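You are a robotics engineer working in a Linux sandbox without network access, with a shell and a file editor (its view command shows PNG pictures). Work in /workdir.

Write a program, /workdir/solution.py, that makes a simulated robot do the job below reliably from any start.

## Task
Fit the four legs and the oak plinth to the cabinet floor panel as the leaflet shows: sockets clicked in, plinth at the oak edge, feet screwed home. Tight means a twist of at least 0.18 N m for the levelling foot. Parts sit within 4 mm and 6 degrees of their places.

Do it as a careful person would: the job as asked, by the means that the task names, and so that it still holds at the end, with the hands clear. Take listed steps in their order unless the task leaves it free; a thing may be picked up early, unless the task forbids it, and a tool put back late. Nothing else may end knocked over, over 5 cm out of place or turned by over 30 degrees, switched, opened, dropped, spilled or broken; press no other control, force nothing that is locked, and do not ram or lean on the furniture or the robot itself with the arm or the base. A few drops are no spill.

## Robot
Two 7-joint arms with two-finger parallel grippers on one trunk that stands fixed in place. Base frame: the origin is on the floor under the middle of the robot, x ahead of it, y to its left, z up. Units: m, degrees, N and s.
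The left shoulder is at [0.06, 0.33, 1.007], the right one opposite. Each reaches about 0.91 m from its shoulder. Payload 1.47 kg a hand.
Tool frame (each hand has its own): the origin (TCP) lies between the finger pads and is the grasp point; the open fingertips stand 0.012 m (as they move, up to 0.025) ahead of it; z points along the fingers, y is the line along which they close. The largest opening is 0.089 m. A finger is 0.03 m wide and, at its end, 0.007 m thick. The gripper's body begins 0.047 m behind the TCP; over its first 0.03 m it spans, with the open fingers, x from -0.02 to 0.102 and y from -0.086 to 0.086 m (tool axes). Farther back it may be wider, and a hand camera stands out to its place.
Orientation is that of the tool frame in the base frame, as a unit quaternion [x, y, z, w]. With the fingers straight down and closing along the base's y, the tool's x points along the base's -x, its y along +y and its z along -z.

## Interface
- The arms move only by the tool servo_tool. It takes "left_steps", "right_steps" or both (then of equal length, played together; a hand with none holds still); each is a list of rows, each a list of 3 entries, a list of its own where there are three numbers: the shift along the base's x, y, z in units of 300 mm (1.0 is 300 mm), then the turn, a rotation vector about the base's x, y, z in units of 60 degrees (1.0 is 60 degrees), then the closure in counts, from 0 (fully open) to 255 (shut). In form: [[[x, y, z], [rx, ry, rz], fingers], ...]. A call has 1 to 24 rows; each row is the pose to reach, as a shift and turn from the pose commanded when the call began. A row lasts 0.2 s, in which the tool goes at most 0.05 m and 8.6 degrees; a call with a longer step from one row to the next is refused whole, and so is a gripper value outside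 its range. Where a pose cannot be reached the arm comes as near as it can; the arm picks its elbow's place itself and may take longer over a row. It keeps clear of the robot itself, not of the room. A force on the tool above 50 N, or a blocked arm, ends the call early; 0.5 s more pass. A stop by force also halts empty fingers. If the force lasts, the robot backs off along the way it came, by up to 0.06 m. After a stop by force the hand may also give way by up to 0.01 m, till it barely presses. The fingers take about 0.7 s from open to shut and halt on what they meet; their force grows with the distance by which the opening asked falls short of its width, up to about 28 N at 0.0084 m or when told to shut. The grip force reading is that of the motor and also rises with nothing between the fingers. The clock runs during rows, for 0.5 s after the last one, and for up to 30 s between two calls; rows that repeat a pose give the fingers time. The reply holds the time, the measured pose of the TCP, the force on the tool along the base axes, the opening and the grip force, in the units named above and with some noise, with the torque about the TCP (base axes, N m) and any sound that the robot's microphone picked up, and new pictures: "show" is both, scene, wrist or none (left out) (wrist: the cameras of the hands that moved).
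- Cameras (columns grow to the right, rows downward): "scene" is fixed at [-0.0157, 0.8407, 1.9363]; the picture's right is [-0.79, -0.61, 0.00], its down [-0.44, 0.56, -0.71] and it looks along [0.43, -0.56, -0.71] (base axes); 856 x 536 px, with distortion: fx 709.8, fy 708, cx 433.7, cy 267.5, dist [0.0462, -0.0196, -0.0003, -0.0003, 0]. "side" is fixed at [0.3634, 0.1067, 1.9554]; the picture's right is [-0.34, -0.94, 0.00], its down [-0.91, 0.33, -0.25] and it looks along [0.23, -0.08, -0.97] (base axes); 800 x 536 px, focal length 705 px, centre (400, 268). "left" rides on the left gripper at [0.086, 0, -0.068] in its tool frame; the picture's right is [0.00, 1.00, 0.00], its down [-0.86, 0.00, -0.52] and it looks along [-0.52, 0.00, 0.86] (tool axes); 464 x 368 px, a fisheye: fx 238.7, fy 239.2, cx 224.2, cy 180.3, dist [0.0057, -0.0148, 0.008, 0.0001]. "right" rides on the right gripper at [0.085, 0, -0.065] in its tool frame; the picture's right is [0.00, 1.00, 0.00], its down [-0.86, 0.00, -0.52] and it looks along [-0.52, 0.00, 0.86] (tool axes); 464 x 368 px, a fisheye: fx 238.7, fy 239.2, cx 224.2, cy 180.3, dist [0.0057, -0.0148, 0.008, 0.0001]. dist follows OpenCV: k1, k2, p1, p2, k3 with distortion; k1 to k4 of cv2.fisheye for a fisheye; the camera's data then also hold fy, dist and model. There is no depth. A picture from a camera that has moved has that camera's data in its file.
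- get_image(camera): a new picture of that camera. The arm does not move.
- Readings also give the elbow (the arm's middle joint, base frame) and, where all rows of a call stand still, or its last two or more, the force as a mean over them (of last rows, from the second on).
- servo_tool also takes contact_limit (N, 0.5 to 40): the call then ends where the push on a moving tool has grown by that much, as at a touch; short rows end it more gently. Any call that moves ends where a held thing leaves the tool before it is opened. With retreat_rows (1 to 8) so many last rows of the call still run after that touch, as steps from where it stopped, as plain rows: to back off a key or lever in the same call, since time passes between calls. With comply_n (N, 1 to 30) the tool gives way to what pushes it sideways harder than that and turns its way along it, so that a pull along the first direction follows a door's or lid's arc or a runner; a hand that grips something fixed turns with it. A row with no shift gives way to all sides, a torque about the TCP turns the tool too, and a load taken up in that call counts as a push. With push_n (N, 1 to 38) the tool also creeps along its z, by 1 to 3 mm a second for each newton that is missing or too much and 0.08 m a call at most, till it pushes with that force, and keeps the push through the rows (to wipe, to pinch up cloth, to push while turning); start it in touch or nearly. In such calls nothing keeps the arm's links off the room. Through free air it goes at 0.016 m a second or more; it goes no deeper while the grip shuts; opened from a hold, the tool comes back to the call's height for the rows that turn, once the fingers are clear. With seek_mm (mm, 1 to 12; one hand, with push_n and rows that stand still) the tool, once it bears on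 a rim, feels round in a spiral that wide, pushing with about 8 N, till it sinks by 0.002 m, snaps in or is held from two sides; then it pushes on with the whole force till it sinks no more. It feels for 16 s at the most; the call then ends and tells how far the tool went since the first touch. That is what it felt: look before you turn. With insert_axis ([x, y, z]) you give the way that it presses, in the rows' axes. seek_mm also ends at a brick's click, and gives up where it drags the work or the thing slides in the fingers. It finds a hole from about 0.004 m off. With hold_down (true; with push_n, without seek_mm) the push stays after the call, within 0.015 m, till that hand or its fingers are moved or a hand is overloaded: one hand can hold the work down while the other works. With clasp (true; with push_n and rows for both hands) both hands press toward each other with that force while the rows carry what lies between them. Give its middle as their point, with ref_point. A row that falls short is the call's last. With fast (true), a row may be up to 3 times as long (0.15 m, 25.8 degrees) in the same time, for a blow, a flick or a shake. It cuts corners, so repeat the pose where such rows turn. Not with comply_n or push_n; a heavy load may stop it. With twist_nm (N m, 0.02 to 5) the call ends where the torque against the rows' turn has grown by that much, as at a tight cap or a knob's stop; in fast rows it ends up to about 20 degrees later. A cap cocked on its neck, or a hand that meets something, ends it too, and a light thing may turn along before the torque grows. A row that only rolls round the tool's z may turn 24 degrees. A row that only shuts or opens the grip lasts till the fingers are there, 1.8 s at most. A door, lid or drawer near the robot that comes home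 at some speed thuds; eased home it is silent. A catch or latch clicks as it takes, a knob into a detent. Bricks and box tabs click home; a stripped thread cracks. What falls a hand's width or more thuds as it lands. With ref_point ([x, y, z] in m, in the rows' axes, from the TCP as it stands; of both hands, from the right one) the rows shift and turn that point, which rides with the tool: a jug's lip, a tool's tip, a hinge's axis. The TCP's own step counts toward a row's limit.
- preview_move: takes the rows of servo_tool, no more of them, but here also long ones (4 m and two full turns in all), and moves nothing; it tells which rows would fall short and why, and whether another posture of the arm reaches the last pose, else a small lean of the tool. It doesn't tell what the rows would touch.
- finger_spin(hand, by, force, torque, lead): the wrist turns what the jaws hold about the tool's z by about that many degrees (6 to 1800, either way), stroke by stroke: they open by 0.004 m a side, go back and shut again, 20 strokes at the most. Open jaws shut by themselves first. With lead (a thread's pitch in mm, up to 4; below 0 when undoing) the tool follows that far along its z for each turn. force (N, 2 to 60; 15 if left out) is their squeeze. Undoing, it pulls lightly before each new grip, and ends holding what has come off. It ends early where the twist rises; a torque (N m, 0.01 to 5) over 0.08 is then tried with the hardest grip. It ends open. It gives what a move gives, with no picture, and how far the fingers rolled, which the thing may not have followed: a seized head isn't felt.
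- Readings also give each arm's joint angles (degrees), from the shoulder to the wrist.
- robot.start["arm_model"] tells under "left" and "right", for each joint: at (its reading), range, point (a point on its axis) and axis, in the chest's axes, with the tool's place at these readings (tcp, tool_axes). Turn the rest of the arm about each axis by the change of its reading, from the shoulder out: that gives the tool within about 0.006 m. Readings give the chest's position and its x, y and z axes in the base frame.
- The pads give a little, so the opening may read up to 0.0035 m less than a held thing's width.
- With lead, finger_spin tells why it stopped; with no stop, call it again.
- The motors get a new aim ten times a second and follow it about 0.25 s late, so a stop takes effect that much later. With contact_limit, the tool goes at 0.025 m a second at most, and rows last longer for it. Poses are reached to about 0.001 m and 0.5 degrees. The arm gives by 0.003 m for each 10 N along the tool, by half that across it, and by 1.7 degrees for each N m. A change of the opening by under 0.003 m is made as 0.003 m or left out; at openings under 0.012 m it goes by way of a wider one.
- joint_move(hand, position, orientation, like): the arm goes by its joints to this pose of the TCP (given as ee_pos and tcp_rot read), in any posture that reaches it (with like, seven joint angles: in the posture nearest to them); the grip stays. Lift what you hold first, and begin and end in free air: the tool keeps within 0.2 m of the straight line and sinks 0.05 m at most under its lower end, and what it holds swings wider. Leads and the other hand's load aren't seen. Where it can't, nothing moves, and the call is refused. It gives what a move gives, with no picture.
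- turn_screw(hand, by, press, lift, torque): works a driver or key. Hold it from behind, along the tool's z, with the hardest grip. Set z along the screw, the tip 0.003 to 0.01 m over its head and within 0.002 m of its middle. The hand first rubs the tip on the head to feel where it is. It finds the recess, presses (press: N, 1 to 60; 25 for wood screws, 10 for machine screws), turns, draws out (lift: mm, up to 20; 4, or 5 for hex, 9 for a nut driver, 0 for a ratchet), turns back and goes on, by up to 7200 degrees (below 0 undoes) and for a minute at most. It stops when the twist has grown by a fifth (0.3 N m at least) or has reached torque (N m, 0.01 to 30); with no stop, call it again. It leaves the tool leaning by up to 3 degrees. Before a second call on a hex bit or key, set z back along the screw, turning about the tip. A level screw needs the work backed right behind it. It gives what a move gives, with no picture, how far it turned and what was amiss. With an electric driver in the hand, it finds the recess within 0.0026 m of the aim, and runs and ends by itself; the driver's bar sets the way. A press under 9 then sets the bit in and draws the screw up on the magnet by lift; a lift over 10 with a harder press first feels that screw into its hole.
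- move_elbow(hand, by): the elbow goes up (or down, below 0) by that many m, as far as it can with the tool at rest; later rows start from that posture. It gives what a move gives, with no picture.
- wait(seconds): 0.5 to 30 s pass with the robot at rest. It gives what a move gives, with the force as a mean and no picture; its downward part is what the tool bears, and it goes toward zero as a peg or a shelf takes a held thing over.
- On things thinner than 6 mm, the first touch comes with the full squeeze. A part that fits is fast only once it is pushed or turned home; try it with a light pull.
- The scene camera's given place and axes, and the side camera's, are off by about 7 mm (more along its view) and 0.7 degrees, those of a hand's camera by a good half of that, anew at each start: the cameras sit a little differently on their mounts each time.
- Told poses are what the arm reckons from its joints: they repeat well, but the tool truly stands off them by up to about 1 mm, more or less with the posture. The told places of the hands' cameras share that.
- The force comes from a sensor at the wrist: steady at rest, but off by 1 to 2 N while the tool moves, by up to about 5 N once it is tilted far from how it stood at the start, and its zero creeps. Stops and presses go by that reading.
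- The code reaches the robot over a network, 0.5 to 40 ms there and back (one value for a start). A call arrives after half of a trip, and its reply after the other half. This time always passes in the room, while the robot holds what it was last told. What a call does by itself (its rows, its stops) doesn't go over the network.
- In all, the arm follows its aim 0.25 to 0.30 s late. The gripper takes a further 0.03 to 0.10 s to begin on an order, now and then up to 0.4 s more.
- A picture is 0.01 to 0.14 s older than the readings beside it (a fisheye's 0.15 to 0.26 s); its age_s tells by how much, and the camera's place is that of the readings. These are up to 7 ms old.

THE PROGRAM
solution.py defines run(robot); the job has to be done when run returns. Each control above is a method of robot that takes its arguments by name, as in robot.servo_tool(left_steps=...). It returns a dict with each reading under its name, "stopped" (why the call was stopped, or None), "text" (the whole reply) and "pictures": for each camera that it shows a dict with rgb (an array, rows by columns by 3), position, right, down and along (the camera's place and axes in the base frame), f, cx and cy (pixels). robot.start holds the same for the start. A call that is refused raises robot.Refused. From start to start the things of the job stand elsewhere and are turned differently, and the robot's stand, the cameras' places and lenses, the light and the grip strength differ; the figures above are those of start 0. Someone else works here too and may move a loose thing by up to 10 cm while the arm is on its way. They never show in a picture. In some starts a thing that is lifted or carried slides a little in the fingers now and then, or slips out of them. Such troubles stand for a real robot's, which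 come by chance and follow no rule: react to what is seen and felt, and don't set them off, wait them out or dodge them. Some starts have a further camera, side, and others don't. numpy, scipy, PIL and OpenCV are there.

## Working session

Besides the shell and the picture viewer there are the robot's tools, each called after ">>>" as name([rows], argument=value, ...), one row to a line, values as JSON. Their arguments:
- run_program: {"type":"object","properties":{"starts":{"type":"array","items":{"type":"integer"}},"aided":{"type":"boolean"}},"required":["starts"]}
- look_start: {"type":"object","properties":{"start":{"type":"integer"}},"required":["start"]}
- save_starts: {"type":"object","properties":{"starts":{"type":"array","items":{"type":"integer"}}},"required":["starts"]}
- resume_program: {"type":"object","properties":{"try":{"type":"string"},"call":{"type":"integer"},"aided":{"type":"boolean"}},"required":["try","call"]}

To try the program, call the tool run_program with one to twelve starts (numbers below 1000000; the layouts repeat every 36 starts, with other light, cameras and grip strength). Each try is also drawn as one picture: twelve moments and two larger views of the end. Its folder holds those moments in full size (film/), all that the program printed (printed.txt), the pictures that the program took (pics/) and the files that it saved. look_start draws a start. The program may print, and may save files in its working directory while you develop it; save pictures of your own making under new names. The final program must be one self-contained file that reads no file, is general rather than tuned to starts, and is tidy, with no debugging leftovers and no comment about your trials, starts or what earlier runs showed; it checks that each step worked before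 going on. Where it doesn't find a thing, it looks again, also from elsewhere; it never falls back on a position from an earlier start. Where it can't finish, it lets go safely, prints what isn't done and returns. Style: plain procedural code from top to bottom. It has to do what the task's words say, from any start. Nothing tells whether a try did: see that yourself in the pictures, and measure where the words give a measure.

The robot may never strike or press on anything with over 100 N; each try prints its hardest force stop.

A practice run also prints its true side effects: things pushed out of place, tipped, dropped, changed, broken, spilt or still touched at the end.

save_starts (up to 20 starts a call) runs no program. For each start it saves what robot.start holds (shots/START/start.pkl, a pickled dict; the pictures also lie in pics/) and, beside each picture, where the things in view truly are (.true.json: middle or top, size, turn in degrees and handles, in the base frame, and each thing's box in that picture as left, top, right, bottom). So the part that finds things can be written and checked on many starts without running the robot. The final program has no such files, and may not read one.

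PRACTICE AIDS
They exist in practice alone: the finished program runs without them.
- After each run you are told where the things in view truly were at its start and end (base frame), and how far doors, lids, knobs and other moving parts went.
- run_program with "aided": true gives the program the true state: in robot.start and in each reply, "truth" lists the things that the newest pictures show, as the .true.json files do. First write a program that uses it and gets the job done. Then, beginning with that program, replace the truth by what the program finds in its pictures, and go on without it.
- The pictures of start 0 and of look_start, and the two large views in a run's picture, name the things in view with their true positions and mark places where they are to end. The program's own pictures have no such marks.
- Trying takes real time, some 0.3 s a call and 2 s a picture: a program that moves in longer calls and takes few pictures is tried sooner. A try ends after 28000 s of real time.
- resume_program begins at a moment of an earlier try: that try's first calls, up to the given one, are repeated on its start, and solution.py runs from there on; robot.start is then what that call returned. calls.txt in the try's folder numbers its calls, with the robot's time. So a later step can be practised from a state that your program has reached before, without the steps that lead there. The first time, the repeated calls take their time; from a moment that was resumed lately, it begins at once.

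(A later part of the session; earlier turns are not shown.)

```bash
cd /workdir && cat dev/p1_geometry.py dev/p2_motion.py; cat build.sh; cat dev/x_tight.py dev/x_lean.py; cat tmp/sub.py
```

```text
"""Fit sockets, tubes, plinth and levelling feet to the cabinet floor panel, in the leaflet's order."""
from itertools import permutations, product

import cv2
import numpy as np
from scipy import ndimage
from scipy.optimize import least_squares
from scipy.spatial import ConvexHull
from scipy.spatial.transform import Rotation

UP = np.array([0.0, 0.0, 1.0])
HANDS = ("left", "right")
SIDE = {"left": 1, "right": -1}
OTHER = {"left": "right", "right": "left"}

# The parts, in metres. Round ones are stacks of (radius, bottom, top) along their own axis.
SHAPES = {
    "socket": [(0.007, 0.0, 0.012), (0.0267, 0.012, 0.0165), (0.0205, 0.0165, 0.040)],
    "tube": [(0.0137, 0.0, 0.0015), (0.015, 0.0015, 0.076), (0.012, 0.076, 0.089), (0.0098, 0.089, 0.093)],
    "foot": [(0.0175, 0.0, 0.022), (0.0265, 0.022, 0.034)],
}
GRIP_WIDTH = {"socket": 0.041, "tube": 0.030, "foot": 0.053, "plinth": 0.016}
GRIP_HEIGHT = {"socket": 0.047, "tube": 0.062, "foot": 0.031, "plinth": 0.050}
SEAT = {"socket": -0.012, "tube": 0.006, "foot": 0.093}
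FOOT_HOME = 0.085
LEAD_IN = {"socket": 0.012, "tube": 0.022, "foot": 0.006, "plinth": 0.059}
RISE = {"socket": 0.075, "tube": 0.070, "foot": 0.060, "plinth": 0.090}
SLIDE_HEIGHT = {"socket": 0.035, "tube": 0.064, "foot": 0.116}  # where a leg is held to slide the panel
LOOK_FROM = {"socket": 0.030, "tube": 0.062, "foot": 0.036, "plinth": 0.065}
WANTED = {"socket": 4, "tube": 4, "plinth": 1, "foot": 4}
PLAY = 0.020  # the fingers open this much wider than what they take
ENOUGH_TWIST = 0.33  # N m, well over what counts as tight
TRAVEL_HEIGHT = 0.22
TRAY_HEIGHT = 0.018
STAND_HEIGHT = 0.008

# Where the hands look from, round by round: how far ahead and aside of the shoulder, how far swung and how far tilted.
LOOKOUTS = [((0.53, 0.06, 0, 33), (0.53, -0.20, 0, 22)), ((0.55, 0.17, -35, 30), (0.58, -0.08, 40, 33)),
            ((0.52, -0.04, 0, 8), (0.60, -0.26, -25, 40))]

# The panel's frame: origin on its top face, x away from the oak edge.
PANEL_HALF = np.array([0.122, 0.150])
PANEL_THICK = 0.018
OAK_EDGE = 0.018
HOLES = np.array([[-0.060, 0.095, 0.0], [-0.060, -0.095, 0.0], [0.064, 0.095, 0.0], [0.064, -0.095, 0.0]])
HOLE_RADIUS = 0.0073
WORK_PLACE = np.array([0.63, -0.015])  # with the panel here, both hands reach every leg

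# The plinth's frame: origin in the middle of the board's lower edge, x towards the rings.
BOARD_HALF = np.array([0.008, 0.150, 0.040])
RING_AHEAD = 0.041
RING_HEIGHTS = (0.040, 0.051)
RING_RADII = (0.016, 0.0205)

# For parts that have fallen: how they look and rest, and how they are pinched to be stood up
# (the point, the width there, and how far short of it the TCP may stay).
MIDDLE = {"socket": 0.020, "tube": 0.0465, "foot": 0.017, "plinth": 0.040}
TONE = {"socket": "black", "tube": "grey", "foot": "black", "plinth": "wooden"}
CONVINCING = {"socket": 0.70, "tube": 0.58, "foot": 0.73, "plinth": 0.70}  # agreement with the pictures
RESTING_LEANS = {"socket": (0, 31, 104, 180), "tube": (0, 90, 180), "foot": (0, 68, 90, 180)}
PINCHES = {"socket": [(UP * 0.014, 0.053, 0.016), (UP * 0.034, 0.041, 0.020)],
           "tube": [(UP * z, 0.030, 0.024) for z in (0.045, 0.062, 0.025)],
           "foot": [(UP * 0.028, 0.053, 0.016), (UP * 0.004, 0.035, 0.020)],
           "plinth": [([RING_AHEAD, y, 0.0455], 0.041, 0.012) for y in HOLES[:2, 1]]}
TILTS = range(-45, 81, 5)

state = {}


class Trouble(Exception):
    """A step did not work; the message says what was seen or felt."""


class OutOfReach(Trouble):
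    """An arm could not follow its path, though nothing was in its way."""


# ---------------------------------------------------------------- geometry

def unit(v):
    return v / (np.linalg.norm(v, axis=-1, keepdims=True) + 1e-12)


def turn_about(axis, degrees):
    return Rotation.from_rotvec(np.asarray(axis, float) * degrees, degrees=True).as_matrix()


def heading(v):
    return np.degrees(np.arctan2(v[1], v[0]))


def wrap(degrees):
    return (degrees + 180.0) % 360.0 - 180.0


def stance_at(point, azimuth, tilt=0.0, roll=0.0):
    """A stance is a hand's pose: x, y, z of the TCP, the side its camera is on, how far it points to that side
    (the tilt) and how far to the left of it (the roll)."""
    return np.array([*point, azimuth, tilt, roll], float)


def axes_of(stance):
    (ca, ct, cr), (sa, st, sr) = np.cos(np.radians(stance[3:])), np.sin(np.radians(stance[3:]))
    ahead, left, up = np.array([[ca, sa, 0.0], [-sa * cr, ca * cr, sr], [sa * sr, -ca * sr, cr]])
    return np.column_stack([ct * ahead + st * up, -left, st * ahead - ct * up])


def stance_of(hand, position, axes):
    ahead = bearing(hand, position)
    azimuth = ahead + wrap(heading(axes[:, 1]) + 90.0 - ahead)
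    level = stance_at(position, azimuth, 0.0, -np.degrees(np.arcsin(axes[2, 1])))
    along = axes[:, 2] @ axes_of(level)
    return stance_at(position, azimuth, np.degrees(np.arctan2(along[0], along[2])), level[5])


def shifted(stance, shift):
    return stance + [*shift, 0.0, 0.0, 0.0]


def raised(stance, height):
    return shifted(stance, UP * height)


def backed(stance, distance):
    return shifted(stance, -distance * axes_of(stance)[:, 2])


def drawn_off(stance, distance):
    """Up from a stance; where the hand is rolled, up along its fingers."""
    return shifted(stance, -distance * axes_of(stance * [1, 1, 1, 1, 0, 1])[:, 2])


def thing(kind, place, axes=None):
    return {"kind": kind, "place": np.array(place, float), "axes": np.eye(3) if axes is None else axes}


def to_world(item, points):
    return np.asarray(points, float) @ item["axes"].T + item["place"]


def to_local(item, points):
    return (np.asarray(points, float) - item["place"]) @ item["axes"]


def middle_of(part):
    return to_world(part, UP * MIDDLE[part["kind"]])


def lying(kind, middle, axes):
    return thing(kind, middle - axes[:, 2] * MIDDLE[kind], axes)


def lean_of(part):
    return np.degrees(np.arccos(np.clip(part["axes"][2, 2], -1, 1)))


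def in_hand(part, position, axes):
    """A part's pose in the frame of a hand."""
    return thing(part["kind"], (part["place"] - position) @ axes, axes.T @ part["axes"])


def out_of_hand(part, position, axes):
    return thing(part["kind"], position + axes @ part["place"], axes @ part["axes"])


def carried(stance, before, after):
    """A stance, moved along with a thing that has shifted and turned on the table."""
    turn = wrap(heading(after["axes"][:, 0]) - heading(before["axes"][:, 0]))
    return stance_at(to_world(after, to_local(before, stance[:3])), stance[3] + turn, *stance[4:])


def shoulder(hand):
    return np.array(state["robot"].start["arm_model"][hand]["point"][0]) + state["last"]["chest position"]


def bearing(hand, point):
    return heading(point - shoulder(hand))


def wrist_point(hand, stance):
    """Where the wrist is, from the shoulder."""
    along = axes_of(stance)[:, 2]
    flange = stance[:3] - 0.247 * along - shoulder(hand)
    forearm = unit(unit(flange) - 0.45 * UP)
    return flange - 0.076 * unit(forearm - (forearm @ along) * along)


def spare_reach(hand, stance):
    return 0.648 - np.linalg.norm(wrist_point(hand, stance))


def wrist_bend(hand, stance):
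    """About how far the tool points below the line of the forearm; the wrist may flip where this is nought."""
    wrist, along = wrist_point(hand, stance), axes_of(stance)[:, 2]
    span = np.linalg.norm(wrist)
    sag = np.arccos(np.clip((span ** 2 + 0.351 ** 2 - 0.298 ** 2) / (2 * span * 0.351), -1, 1)) - np.arcsin(wrist[2] / span)
    return 77.2 - np.degrees(sag + np.arctan2(along @ unit(wrist * [1, 1, 0]), -along[2]))


def hand_boxes(opening):
    """The hand as boxes in the tool frame: rows of x0, x1, y0, y1, z0, z1."""
    half = opening / 2
    tip = -0.030 + np.sqrt(0.055 ** 2 - (half - 0.009) ** 2)
    finger = [(-0.016, 0.016, half, half + 0.008, tip - 0.020, tip),
              (-0.016, 0.016, half, half + 0.014, tip - 0.040, tip - 0.020),
              (-0.016, 0.016, half, half + 0.024, tip - 0.054, tip - 0.040),
              (-0.018, 0.018, half, half + 0.034, tip - 0.070, tip - 0.054),
              (-0.018, 0.018, half, half + 0.042, -0.100, tip - 0.070)]
    body = [(-0.022, 0.022, -0.053, 0.053, -0.075, -0.047), (-0.030, 0.030, -0.053, 0.053, -0.110, -0.075),
            (-0.040, 0.040, -0.056, 0.056, -0.290, -0.110), (-0.056, -0.033, -0.023, 0.023, -0.122, -0.078),
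            (0.070, 0.102, -0.016, 0.016, -0.100, -0.053), (0.040, 0.082, -0.006, 0.006, -0.150, -0.095)]
    mirrored = [(a, b, -d, -c, e, f) for a, b, c, d, e, f in finger]
    return np.array(finger + mirrored + body)


def hand_points(opening):
    key = round(float(opening), 3)
    if key not in state["hand points"]:
        clouds = []
        for box in hand_boxes(key):
            lines = [np.linspace(a, b, int(np.ceil((b - a) / 0.012)) + 1) for a, b in box.reshape(3, 2)]
            grid = np.stack(np.meshgrid(*lines, indexing="ij"), -1).reshape(-1, 3)
            clouds.append(grid[((grid == box[0::2]) | (grid == box[1::2])).any(1)])
        state["hand points"][key] = np.vstack(clouds)
    return state["hand points"][key]


def outside(excess):
    """Signed distance to a solid, from how far the points exceed each of its half sizes."""
    return np.linalg.norm(np.maximum(excess, 0), axis=-1) + np.minimum(excess.max(-1), 0)


def distance_to(item, points):
    local = to_local(item, points)
    if item["kind"] in SHAPES:
        radial = np.hypot(local[:, 0], local[:, 1])
        return np.min([outside(np.column_stack([radial - r, np.abs(local[:, 2] - (a + b) / 2) - (b - a) / 2]))
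                       for r, a, b in SHAPES[item["kind"]]], axis=0)
    if item["kind"] == "panel":
        return outside(np.abs(local + UP * PANEL_THICK / 2) - [*PANEL_HALF, PANEL_THICK / 2])
    if item["kind"] == "plinth":
        board = outside(np.abs(local - UP * BOARD_HALF[2]) - BOARD_HALF)
        local[:, 1] = np.abs(local[:, 1])
        ring = outside(np.abs(local - [0.034, HOLES[0, 1], np.mean(RING_HEIGHTS)]) - [0.028, 0.021, 0.006])
        return np.minimum(board, ring)
    return outside(np.abs(local) - item["half"])


def top_of(item):
    return item["place"][2] + {"socket": 0.05, "tube": 0.10, "foot": 0.05, "plinth": 0.10}.get(item["kind"], 0.02)


def clearance(stance, opening, things):
    """The least distance, up to 0.03 m, of a hand from the table and the things; less is needed from flat ones."""
    points = hand_points(opening) @ axes_of(stance).T + stance[:3]
    least = min(0.03, 2.5 * (points[:, 2].min() - state["table"]))
    for item in things:
        near = points[points[:, 2] < top_of(item) + 0.03]
        if item["kind"] in SHAPES:
            near = near[np.abs(near[:, :2] - item["place"][:2]).max(1) < 0.13]
        if len(near):
            least = min(least, distance_to(item, near).min() * (1.0 if item["kind"] in WANTED else 2.5))
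    return least


def hands_gap(stance_a, opening_a, stance_b, opening_b):
    points = (hand_points(opening_a) @ axes_of(stance_a).T + stance_a[:3] - stance_b[:3]) @ axes_of(stance_b)
    points = points[np.linalg.norm(points, axis=1) < 0.25]
    boxes = hand_boxes(opening_b)
    middle, half = (boxes[:, 1::2] + boxes[:, 0::2]) / 2, (boxes[:, 1::2] - boxes[:, 0::2]) / 2
    return outside(np.abs(points[:, None] - middle) - half).min()


# ---------------------------------------------------------------- moving

def reading(hand, name):
    return np.array(state["last"][f"{hand}_{name}"])


def pose(hand):
    return reading(hand, "ee_pos"), Rotation.from_quat(reading(hand, "tcp_rot")).as_matrix()


def here(hand):
    return stance_of(hand, *pose(hand))


def rows_for(hand, stances):
    position, axes = pose(hand)
    return [[((s[:3] - position) / 0.3).tolist(),
             (Rotation.from_matrix(axes_of(s) @ axes.T).as_rotvec(degrees=True) / 60.0).tolist(),
             state["fingers"][hand]] for s in stances]


def still_rows(hand, number):
    return [[[0.0] * 3, [0.0] * 3, state["fingers"][hand]]] * number


def play(rows, **options):
    """Run rows, given by hand; returns why they stopped, or None."""
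    state["last"] = state["robot"].servo_tool(**{f"{hand}_steps": r for hand, r in rows.items()}, **options)
    trace(rows, options)  # DEV
    state["snapped"] |= "snap" in state["last"]["text"].partition("heard")[2]
    for hand, part in state["held"].items():
        if part and reading(hand, "grip_width") < part["width"] - 0.007:
            state["held"][hand], state["last at"][part["kind"]] = None, reading(hand, "ee_pos")
            raise Trouble(f"the {part['kind']} slipped out of the {hand} hand")
    return state["last"]["stopped"]


def path(start, goals, step):
    stances = []
    for goal in goals:
        change = goal - start
        if np.abs(change * [1000, 1000, 1000, 1, 1, 1]).max() < 3 and goal is not goals[-1]:
            continue
        pieces = int(np.ceil(max(np.linalg.norm(change[:3]) / step, np.abs(change[3:]).sum() / 8.2, 1.0)))
        stances += [start + change * k / pieces for k in range(1, pieces + 1)] + [goal]
        start = goal
    return stances[:-1]


def move(hand, *goals, step=0.045, opening=None):
    """Go through free air by way of the goals."""
    if opening is not None:
        state["fingers"][hand] = closure(opening)
    stances = path(here(hand), goals, step)
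    for k in range(0, len(stances), 23):
        end = stances[k:k + 23][-1]
        stopped = play({hand: rows_for(hand, stances[k:k + 23])})
        if not stopped and np.linalg.norm(here(hand)[:3] - end[:3]) > 0.003:
            stopped = play({hand: still_rows(hand, 1)})
        error = here(hand) - end
        if stopped:
            raise Trouble(f"the {hand} hand was stopped: {stopped}")
        if np.linalg.norm(error[:3]) > 0.015 or np.linalg.norm(wrap(error[3:])) > 4.0:
            raise OutOfReach(f"the {hand} hand fell short of its way")


def settle(hand, goal):
    """Take out what is left of a move's error."""
    for _ in range(2):
        if np.linalg.norm(here(hand)[:3] - goal[:3]) > 0.0008:
            play({hand: rows_for(hand, path(here(hand), [goal], 0.01) + [goal])})


def feel(hand, goal, limit=5.0):
    """Go slowly to the goal; returns whether a touch stopped the hand short of it."""
    stopped = play({hand: rows_for(hand, path(here(hand), [goal], 0.01)[:24])}, contact_limit=limit)
    return np.linalg.norm(here(hand)[:3] - goal[:3]) > (0.003 if stopped else 0.010)


def press(hand, force, rows, **options):
    """Push down. The arm yields outwards under a load, so the push is aimed a little inwards."""
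    inward = unit((shoulder(hand) - here(hand)[:3]) * [1, 1, 0])
    axis = -UP if "seek_mm" in options else unit(0.3 * inward - UP)
    play({hand: still_rows(hand, rows)}, push_n=force, insert_axis=axis.tolist(), **options)


def closure(opening):
    return int(np.clip(round(255 * (1 - opening / 0.0888)), 0, 255))


def set_fingers(hand, opening):
    state["fingers"][hand] = closure(opening)
    play({hand: still_rows(hand, 1)})
    return reading(hand, "grip_width")


def within_reach(hand, stance):
    """The stance, drawn in towards the shoulder as far as need be."""
    inward = unit((shoulder(hand) - stance[:3]) * [1, 1, 0])
    for _ in range(40):
        if spare_reach(hand, stance) > 0.008:
            break
        stance = shifted(stance, 0.005 * inward)
    return stance


def aloft(hand, stance):
    return within_reach(hand, raised(stance, max(0.0, state["table"] + TRAVEL_HEIGHT - stance[2])))


def parking(hand):
    place = shoulder(hand) + [0.52, 0.10 * SIDE[hand], 0.0]
    return stance_at(place, bearing(hand, place))


def lift_elbow(hand):
    """Bring the elbow back on top if it has swung aside, so that the shoulder stays in the middle of its range."""
    aside = np.cross(unit(wrist_point(hand, here(hand)) * [1, 1, 0]), UP) @ (reading(hand, "elbow") - shoulder(hand))
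    if abs(aside) > 0.11:
        state["last"] = state["robot"].move_elbow(hand=hand, by=0.3)
        trace({hand: []}, "elbow %.2f" % aside)  # DEV


def unfold(hand):
    """Go by the joints to the parking place, with the elbow up and the wrist in the middle of its range."""
    goal = parking(hand)
    state["last"] = state["robot"].joint_move(
        hand=hand, position=goal[:3].tolist(), orientation=Rotation.from_matrix(axes_of(goal)).as_quat().tolist(),
        like=[-goal[3], 10, 0, 95, 0, 85, 0])
    trace({hand: []}, "joint_move")  # DEV


def cross(hand, goal, opening=None):
    """Go over everything on the table to the goal. An arm that has wound itself up on the way is unfolded."""
    try:
        move(hand, aloft(hand, here(hand)), aloft(hand, goal), goal, opening=opening)
        lift_elbow(hand)
        if -60 < reading(hand, "joint angles")[0] < 110:
            return
        move(hand, aloft(hand, goal))
    except OutOfReach:
        if here(hand)[2] < state["table"] + TRAVEL_HEIGHT - 0.03:
            raise
    log("JOINT LIMIT")  # DEV
    unfold(hand)
    move(hand, aloft(hand, goal), goal)


def can_visit(hand, *goals):
    """Whether the arm can go over the table to each of the goals in turn."""
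    park(OTHER[hand])
    stops = [here(hand), aloft(hand, here(hand))]
    stops += [stop for goal in goals for stop in (aloft(hand, goal), goal, aloft(hand, goal))]
    stances = [a + (b - a) * k / 3 for a, b in zip(stops, stops[1:-1]) for k in (1, 2, 3)]
    reply = state["robot"].preview_move(**{f"{hand}_steps": rows_for(hand, stances)})
    DEV["calls"] += 1; log("PREVIEW", hand, *goals, reply["text"])  # DEV
    return "fall short" not in reply["text"]


def park(hand):
    if np.linalg.norm(here(hand)[:3] - parking(hand)[:3]) > 0.02:
        cross(hand, parking(hand))


def travel(hand, goal, opening=None):
    park(OTHER[hand])
    cross(hand, goal, opening)


#!/bin/bash
# build.sh [resume state file]
cd /workdir
{ cat dev/p1_geometry.py; python3 -c "import sys; print('RESUME =', repr(open(sys.argv[1],'rb').read()) if sys.argv[1] else None)" "$1"; cat dev/p0_dev.py dev/p2_motion.py dev/p3a_pictures.py dev/p3c_fallen.py dev/p3b_looking.py dev/p4_steps.py; } > solution.py
python3 -m py_compile solution.py


plain_run = run


def run(robot):
    state.update({"robot": robot, "last": robot.start, "hand points": {}, "fingers": {"left": closure(0.067), "right": closure(0.067)},
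                  "held": dict.fromkeys(HANDS), "loose": [], "fixtures": {}, "snapped": False, "last at": {}})
    state["fitted"] = [(k, l) for k in ("socket", "tube", "foot", "run down") for l in range(4)] + [("plinth", 0)]
    state["table"] = 0.74
    state["last"] = robot.wait(seconds=0.5)
    trace({"left": [], "right": []}, "start")
    T = [true_thing(t) for t in robot.get_image(camera="scene")["truth"]]
    state["panel"] = [t for t in T if t["kind"] == "panel"][0]
    print(shoulder("left"), state["panel"]["place"], panel_turn(), robot.start["arm_model"]["left"]["range"])
    try:
        for leg in DEV["legs"]:
            tighten(leg)
    except Trouble as trouble:
        print(trouble)
        print(state["last"]["text"])
        try:
            back_off()
        except Trouble as trouble:
            print(trouble)
            print([l for l in state["last"]["text"].split("\n") if not l.startswith(("right", "chest"))])


def watch(tag):
    T = state["robot"].get_image(camera="scene")["truth"]
    f = lambda name, y: [t for t in T if name in t["name"] and t["centre"][0] < 0.6 and (t["centre"][1] > 0) == (y > 0)]
    out = []
    for y in (1, -1):
        s, o = f("socket", y), f("foot", y)
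        if s and o:
            out.append("%s tilt %s" % (np.round(1000 * (np.array(o[0]["centre"]) - s[0]["centre"]))[:2], o[0]["tilt"]))
    log("WATCH", tag, *out, [(t["centre"], t["tilt"]) for t in T if "plinth" in t["name"] or "panel" in t["name"]])


def setup(robot):
    state.update({"robot": robot, "last": robot.start, "hand points": {}, "fingers": {"left": closure(0.066), "right": closure(0.066)},
                  "held": dict.fromkeys(HANDS), "loose": [], "fixtures": {}, "snapped": False, "last at": {}})
    state["fitted"] = [(k, l) for k in ("socket", "tube", "foot", "run down") for l in range(4)] + [("plinth", 0)]
    state["table"] = 0.74
    state["last"] = robot.wait(seconds=0.5)
    trace({"left": [], "right": []}, "start")
    T = [true_thing(t) for t in robot.get_image(camera="scene")["truth"]]
    state["panel"] = [t for t in T if t["kind"] == "panel"][0]
    watch("start")
def sub(path, a, b, n=1):
    path='/workdir/dev/'+{'g':'p1_geometry','m':'p2_motion','p':'p3a_pictures','l':'p3b_looking','s':'p4_steps','d':'p0_dev'}.get(path,path)+'.py'
    s=open(path).read()
    assert s.count(a)>=1, (path, a)
    if n==1: assert s.count(a)==1, (path, a, s.count(a))
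    open(path,'w').write(s.replace(a,b))
```

```bash
cd /workdir && cat dev/p0_dev.py dev/p3b_looking.py; grep -n "^def " dev/p3a_pictures.py dev/p3c_fallen.py; cat final.py; ls tries 2>/dev/null | tail -20; ls
```

```text
import pickle, time, os, sys
np.set_printoptions(precision=4, suppress=True, linewidth=220)
DEV = {"n": 0, "calls": 0, "log": open("log.txt", "w"), "truth": [], "stop": 99}
NAMES = {"leg socket": "socket", "leg tube": "tube", "levelling foot": "foot", "oak plinth": "plinth", "cabinet floor panel": "panel"}
HALF = {"socket": 0.020, "tube": 0.0465, "foot": 0.017, "panel": -0.009, "plinth": 0.04}


def log(*a):
    print(*a, file=DEV["log"], flush=True)


def trace(rows, options):
    r = state["last"]
    DEV["calls"] += 1
    extra = [l[:90] for l in r["text"].split("\n") if not l.startswith(("time", "left_", "right_", "chest", "left joints allow", "right joints allow", "truth", "stopped"))]
    options = " ".join("%s=%s" % (k[:4], v) for k, v in options.items() if k != "insert_axis") if isinstance(options, dict) else options
    for h in rows:
        log("  #%d t=%.1f %s n=%d" % (DEV["calls"], r["time"], h[0].upper(), len(rows[h])), "[%.4f %.4f %.4f %.1f %.1f %.1f]" % tuple(here(h)), "F", r[h + "_wrist_force"], "Tz", r[h + "_ft_torque"][2], "w", r[h + "_grip_width"], "g", r[h + "_grip_force"], options or "", "STOP " + r["stopped"].replace("stopped in ", "").replace("the force on the tool changed by as much as was asked", "touch").split("; the commanded")[0] if r["stopped"] else "", extra or "", "q", " ".join("%.0f" % a for a in r[h + "_joint angles"]))


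def true_thing(t):
    kind = NAMES.get(t["name"], t["name"])
    axes = turn_about(UP, t["yaw"] + 90 if kind == "plinth" else wrap(2 * (t["yaw"] + 90)) / 2 if kind == "panel" else 0)
    return dict(thing(kind, np.array(t["centre"]) - UP * HALF.get(kind, 0) - (0.028 * axes[:, 0] if kind == "plinth" else 0), axes), tilt=t["tilt"], centre=np.array(t["centre"]))


def keep(view, reply):
    DEV["calls"] += 2
    DEV["n"] += 1
    hand, tag = view["hand"], sys._getframe(2).f_code.co_name
    tag = {"look_over_table": "survey", "look_round": "round" if state["cameras set"] else "cal", "look_for_part": "part"}.get(tag, tag)
    pic = dict(view, tcp=state["last"][hand + "_ee_pos"], quat=state["last"][hand + "_tcp_rot"], width=view["opening"], truth=reply.get("truth") or [], tag=tag, world={k: state.get(k) for k in ("panel", "loose", "fitted", "held", "table", "mount", "white")})
    pickle.dump(pic, open("v_%03d_%s_%s.pkl" % (DEV["n"], hand[0], tag), "wb"))
    log("  #%d picture %d %s %s" % (DEV["calls"], DEV["n"], hand, tag))
    now = [true_thing(t) for t in pic["truth"]]
    DEV["truth"] = now + (DEV["truth"] if tag in ("survey", "cal", "look_closer") else [])
    for t in now:
        if t["tilt"] > 5 and t["kind"] in HALF:
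            log("TILTED", t["kind"], t["centre"], t["tilt"])
    if view["load"]:
        for t in now:
            if t["kind"] == view["load"]["kind"] and np.linalg.norm(t["place"] - view["load"]["place"]) < 0.04:
                log("INHAND", t["kind"], np.round(1000 * (t["place"] - view["load"]["place"]), 1), t["tilt"])
    return view


def report(what, item, good, share):
    c = [t for t in DEV["truth"] if t["kind"] == item["kind"]]
    t = min(c, key=lambda t: np.linalg.norm(t["place"] - item["place"])) if c else None
    log("SEEN", what, item["kind"], item["place"], "%.1f" % heading(item["axes"][:, 0]), good, "%.2f" % share, *(["err", np.round(1000 * (item["place"] - t["place"]), 1), "%.1f" % wrap(heading(item["axes"][:, 0]) - heading(t["axes"][:, 0]))] if t and what not in ("guess", "stray") else []))
    if what in ("guess", "stray") and c:
        centre = to_world(item, [0.028 * (item["kind"] == "plinth"), 0, HALF[item["kind"]]])
        t = min(c, key=lambda t: np.linalg.norm(t["centre"] - centre))
        log("  STRAYERR", what, np.round(1000 * (centre - t["centre"]), 1), "lean %.0f/%d" % (lean_of(item), t["tilt"]))


def checkpoint(tag):
    log("CHECKPOINT", tag, DEV["calls"])
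    pickle.dump({k: v for k, v in state.items() if k not in ("robot", "last", "hand points")}, open("state_%s_%d.pkl" % (tag, DEV["calls"]), "wb"))


def resumed():
    if RESUME:
        state.update(pickle.loads(RESUME))
    return bool(RESUME)


# ---------------------------------------------------------------- looking

def load_of(hand):
    """The part in a hand, where it is now."""
    return state["held"][hand] and out_of_hand(state["held"][hand], *pose(hand))


def take_picture(hand):
    state["last"] = state["robot"].wait(seconds=0.5)
    reply = state["robot"].get_image(camera=hand)  # DEV
    return keep(dict(reply["pictures"][hand], hand=hand, tool=pose(hand), opening=reading(hand, "grip_width"), load=load_of(hand)), reply)  # DEV
    picture = state["robot"].get_image(camera=hand)["pictures"][hand]
    return dict(picture, hand=hand, tool=pose(hand), opening=reading(hand, "grip_width"), load=load_of(hand))


def look_for_panel(view):
    panel, good, share = refine(state["panel"], [view], state["loose"], (12.0, 6.0, 3.0, 2.0))
    report("panel", panel, good, share)  # DEV
    if good < 50 or share < 0.8:
        raise Trouble("the panel is not seen where it was")
    state["panel"] = panel


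def look_for_part(hand, part):
    """Make sure that a loose part is still under the hand, and note just where."""
    if "stray" in part:
        return
    others = [p for p in state["loose"] if p is not part] + fitted_parts()
    found, good, share = refine(part, [take_picture(hand)], others)
    report("part", found, good, share)  # DEV
    if good < 20 or share < 0.62 or np.linalg.norm(found["place"] - part["place"]) > 0.006:
        state["doubted"].append(part["place"])
        raise Trouble(f"the {part['kind']} is not seen where it was")
    part.update(found)


def look_for_sag(view):
    """How far the plinth has slid down in the fingers."""
    held, bare = view["load"], dict(view, load=None)
    fits = [refine(displaced(held, [0, 0, -sag, 0]), [bare], [], height=True) for sag in np.arange(0.0, 0.05, 0.008)]
    plinth, good, share = max(fits, key=lambda fit: fit[1] * fit[2])
    report("sag", plinth, good, share)  # DEV
    if good > 25 and share > 0.6:
        view["load"] = plinth
    return max(held["place"][2] - view["load"]["place"][2], 0.0)


def look_over_table(lookouts):
    views = []
    for hand in HANDS:
        park(OTHER[hand])
        for ahead, aside, swing, tilt in lookouts:
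            place = shoulder(hand) + [ahead, aside * SIDE[hand], 0.0]
            cross(hand, stance_at(place, 0.5 * bearing(hand, place) + swing * SIDE[hand], tilt), 0.088)
            views.append(take_picture(hand))
    return views


def look_round(hand, point):
    """Pictures of a place from three sides."""
    views = []
    park(OTHER[hand])
    for swing, tilt, distance in ((-55, 46, 0.33), (0, 14, 0.30), (55, 46, 0.33)):
        stance = stance_at(point, bearing(hand, point) + swing * SIDE[hand], tilt)
        sight = np.array([0.086, 0.0, -0.068]) + distance * np.array([-0.52, 0.0, 0.86])
        cross(hand, within_reach(hand, shifted(stance, -axes_of(stance) @ sight)), 0.088)
        views.append(take_picture(hand))
    return views


def look_closer(point):
    """Pictures of a place from above and, aslant, from either side."""
    views = []
    for ahead, aside, tilt in ((-0.10, 0.19, 46), (0.02, 0.0, 10), (-0.10, -0.19, 46)):
        place = np.array([max(point[0] + ahead, shoulder("left")[0] + 0.42), point[1] + aside, state["table"] + 0.20])
        hand = "left" if place[1] > 0 else "right"
        azimuth = np.clip(heading(point - place), -70, 70) if aside else bearing(hand, place)
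        stance = within_reach(hand, stance_at(place, azimuth, tilt))
        if can_visit(hand, stance):
            cross(hand, stance, 0.088)
            views.append(take_picture(hand))
            note_grey(views[-1])
    park(hand)
    return views


def set_up_cameras(views):
    """Find the table's height and put the cameras' colours and mounts right, with the panel as the gauge."""
    state["white"] = {hand: whitest([v for v in views if v["hand"] == hand]) for hand in HANDS}
    state["mount"] = {hand: np.zeros(6) for hand in HANDS}
    panel = search_panel(views, shoulder("left")[2] - np.arange(0.19, 0.34, 0.02))
    state["panel"], good, _ = refine(panel, views, [], (10.0, 6.0, 4.0, 3.0), height=True)
    report("first", state["panel"], good, _)  # DEV
    if good < 100:
        return False
    for hand in HANDS[::-1]:
        views += look_round(hand, state["panel"]["place"])
    return fit_mounts(views) > 0.85


def find_panel(views):
    guesses = (state["panel"], search_panel(views, [state["panel"]["place"][2]]))
    panel, good, share = max((refine(g, views, [], (10.0, 6.0, 3.0, 2.0)) for g in guesses), key=lambda fit: fit[1])
    report("panel", panel, good, share)  # DEV
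    if good > 100 and share > 0.7:
        state["panel"] = panel
    return state["panel"] is panel


def missing(kind):
    return WANTED[kind] - count(kind) - sum(part["kind"] == kind for part in state["loose"])


def is_among(place, places):
    return any(np.linalg.norm(place - other) < 0.008 for other in places)


def find_parts(views):
    """Note the loose parts that stand on the table, in their tray or stand, or unfastened in a seat.

    Once something has been dropped, a part in a new place has to fit well to pass for upright."""
    state["loose"] = []
    for kind in ("plinth", "socket", "foot", "tube"):
        known = fitted_parts() + state["loose"]
        if not missing(kind) or (kind == "plinth" and kind in state["last at"]):
            continue
        hidden = known + [state["panel"]]
        guesses = search_plinth(views, hidden) if kind == "plinth" else search_round(views, kind, hidden)
        rivals = [] if kind == "plinth" else guesses[:missing(kind)]
        if kind != "plinth":
            guesses += [dict(seat_of(kind, leg), stray=True) for leg in free_legs(kind)]
        fits = [refine(guess, views, known + [g for g in rivals if g is not guess]) for guess in guesses]
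        for part, good, share in sorted(fits, key=lambda fit: -fit[2]):
            report("loose", part, good, share)  # DEV
            apart = all(np.linalg.norm((p["place"] - part["place"])[:2]) > 0.028 for p in state["loose"])
            fallen = state["last at"] and not is_among(part["place"], state["first places"])
            least = 0.35 if kind == "plinth" else 0.68 if "stray" in part else 0.92 if fallen else 0.75
            if good >= 40 and share > least and apart and missing(kind) and not is_among(part["place"], state["doubted"]):
                state["loose"].append(part)


def find_stray(kind, views):
    """Look for a part that may lie anyhow, and make sure of it from close by; returns whether one was found."""
    known = fitted_parts() + state["loose"]
    for guess, score in search_anyhow(kind, views, known)[:2]:
        report("guess", guess, 0, score)  # DEV
        if score > 0.55:
            part, score = fit_anyhow(kind, look_closer(middle_of(guess)) + views, middle_of(guess), 0.03, known)
            report("stray", part, 0, score)  # DEV
            if score > CONVINCING[kind]:
                state["loose"].append(dict(part, stray=True))
                return True
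    return False


def note_fixtures():
    """The sockets' tray and the plinth's stand lie under those parts as they are first seen, and the table under all."""
    fixtures, table = state["fixtures"], state["table"]
    sockets = np.array([p["place"] for p in state["loose"] if p["kind"] == "socket"])
    if len(sockets) == WANTED["socket"]:
        half = [*(np.ptp(sockets[:, :2], axis=0) / 2 + 0.037), TRAY_HEIGHT]
        fixtures.setdefault("tray", dict(thing("tray", [*sockets.mean(0)[:2], table]), half=half))
    for plinth in [p for p in state["loose"] if p["kind"] == "plinth" and "stray" not in p]:
        for name, y, half in (("stand", 0.0, [0.025, 0.142, STAND_HEIGHT]), ("left slot", 0.132, [0.025, 0.010, 0.026]),
                              ("right slot", -0.132, [0.025, 0.010, 0.026])):
            fixtures.setdefault(name, dict(thing(name, to_world(plinth, [0, y, -STAND_HEIGHT]), plinth["axes"]), half=half))
    state.setdefault("first places", [part["place"] for part in state["loose"]])
    clouds = [cloud for item in state["loose"] + [state["panel"]] for cloud in lumps(item)]
    state.setdefault("table edges", ConvexHull(np.vstack(clouds)[:, :2]).equations)


def survey():
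    """Find the panel and the loose parts; what doesn't show is looked for from elsewhere."""
    views = []
    for attempt, lookouts in enumerate(LOOKOUTS):
        views += look_over_table(lookouts)
        state["cameras set"] = state["cameras set"] or set_up_cameras(views)
        panel_seen = state["cameras set"] and find_panel(views)
        if not panel_seen:
            continue
        find_parts(views)
        for kind in ("plinth", "socket", "foot", "tube") if attempt or state["last at"] else ():
            while missing(kind) and find_stray(kind, views):
                pass
        if not any(missing(kind) for kind in WANTED):
            break
    if not panel_seen:
        raise Trouble("the panel is not to be seen")
    note_fixtures()
dev/p3a_pictures.py:3:def project(view, points, mount=None):
dev/p3a_pictures.py:14:def sample(image, pixels, beyond=0.0):
dev/p3a_pictures.py:18:def ramp(values, low, high):
dev/p3a_pictures.py:22:def whitest(views):
dev/p3a_pictures.py:29:def tones(view):
dev/p3a_pictures.py:53:def circle(radius, height, middle=(0.0, 0.0), sides=40):
dev/p3a_pictures.py:58:def box_corners(low, high):
dev/p3a_pictures.py:62:def lumps(item):
dev/p3a_pictures.py:80:def paint(view, clouds):
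dev/p3a_pictures.py:89:def cover(view, things):
dev/p3a_pictures.py:101:def is_free(mask, pixels):
dev/p3a_pictures.py:105:def outlines(item, eye):
dev/p3a_pictures.py:136:def drop(signal, across):
dev/p3a_pictures.py:141:def find_edges(view, item, others, reach):
dev/p3a_pictures.py:167:def displaced(item, change):
dev/p3a_pictures.py:172:def misfit(view, item, edges, mount=None):
dev/p3a_pictures.py:177:def refine(item, views, others, reaches=(6.0, 3.0, 2.0), height=False):
dev/p3a_pictures.py:195:def fit_mounts(views):
dev/p3a_pictures.py:214:def table_grid(step):
dev/p3a_pictures.py:220:def seen_as(views, tone, points, things=()):
dev/p3a_pictures.py:227:def search_panel(views, heights):
dev/p3a_pictures.py:247:def search(views, tone, height, inside, around, things, least=0.45):
dev/p3a_pictures.py:273:def search_round(views, kind, things):
dev/p3a_pictures.py:290:def search_plinth(views, things):
dev/p3c_fallen.py:5:def edge_nearness(view):
dev/p3c_fallen.py:18:def note_grey(view):
dev/p3c_fallen.py:25:def ridges(kind):
dev/p3c_fallen.py:43:def innards(kind):
dev/p3c_fallen.py:51:def pick(image, pixels, *layer):
dev/p3c_fallen.py:56:def likeness(kind, model, pictures, middles, axes):
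dev/p3c_fallen.py:76:def trusted(views, near, known):
dev/p3c_fallen.py:82:def agreement(part, views, known):
dev/p3c_fallen.py:87:def unrest(kind, points, supports, middles, axes):
dev/p3c_fallen.py:99:def right_way_round(plinth, pictures):
dev/p3c_fallen.py:113:def fit_anyhow(kind, views, near, spread, known):
dev/p3c_fallen.py:149:def search_anyhow(kind, views, known):
import re, ast, py_compile
parts = ["p1_geometry", "p2_motion", "p3a_pictures", "p3c_fallen", "p3b_looking", "p4_steps"]
text = "\n\n\n".join(open(f"/workdir/dev/{p}.py").read().strip("\n") for p in parts) + "\n"
text = "".join(l for l in text.splitlines(True) if "# DEV" not in l)
text = re.sub(r"\n{4,}", "\n\n\n", text)
open("/workdir/solution.py", "w").write(text)
py_compile.compile("/workdir/solution.py", doraise=True)
tree = ast.parse(text)
import builtins
loads = [n.id for n in ast.walk(tree) if isinstance(n, ast.Name) and isinstance(n.ctx, ast.Load)]
top = [n.name for n in tree.body if isinstance(n, (ast.FunctionDef, ast.ClassDef))]
top += [t.id for n in tree.body if isinstance(n, ast.Assign) for t in n.targets]
top += [a.asname or a.name for n in tree.body if isinstance(n, (ast.Import, ast.ImportFrom)) for a in n.names]
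print("unused top-level:", [n for n in top if n not in loads and n != "run"], "twice:", {n for n in top if top.count(n) > 1})
for f in [n for n in tree.body if isinstance(n, ast.FunctionDef)]:
    stores = {n.id for n in ast.walk(f) if isinstance(n, ast.Name) and isinstance(n.ctx, ast.Store)}
    stores |= {n.arg for n in ast.walk(f) if isinstance(n, ast.arg)} | {n.name for n in ast.walk(f) if isinstance(n, (ast.FunctionDef, ast.ExceptHandler)) and n is not f and n.name}
    used = {n.id for n in ast.walk(f) if isinstance(n, ast.Name) and isinstance(n.ctx, ast.Load)}
    if stores - used - {"_"}: print(f.name, "unused locals", stores - used - {"_"})
    if used - stores - set(top) - set(dir(builtins)): print(f.name, "UNDEFINED", used - stores - set(top) - set(dir(builtins)))
    if stores & set(top): print(f.name, "shadows", stores & set(top))
print(len(text.splitlines()), "lines; longest", max(map(len, text.splitlines())), "over 130:", sum(len(l) > 130 for l in text.splitlines()), "over 120:", sum(len(l) > 120 for l in text.splitlines()))
__pycache__
build.sh
dev
dev_bak_017
dev_bak_022
dev_bak_024
dev_bak_025
dev_bak_027
dev_bak_028
dev_bak_036
final.py
pics
runs
shots
solution.py
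start0
tmp
```

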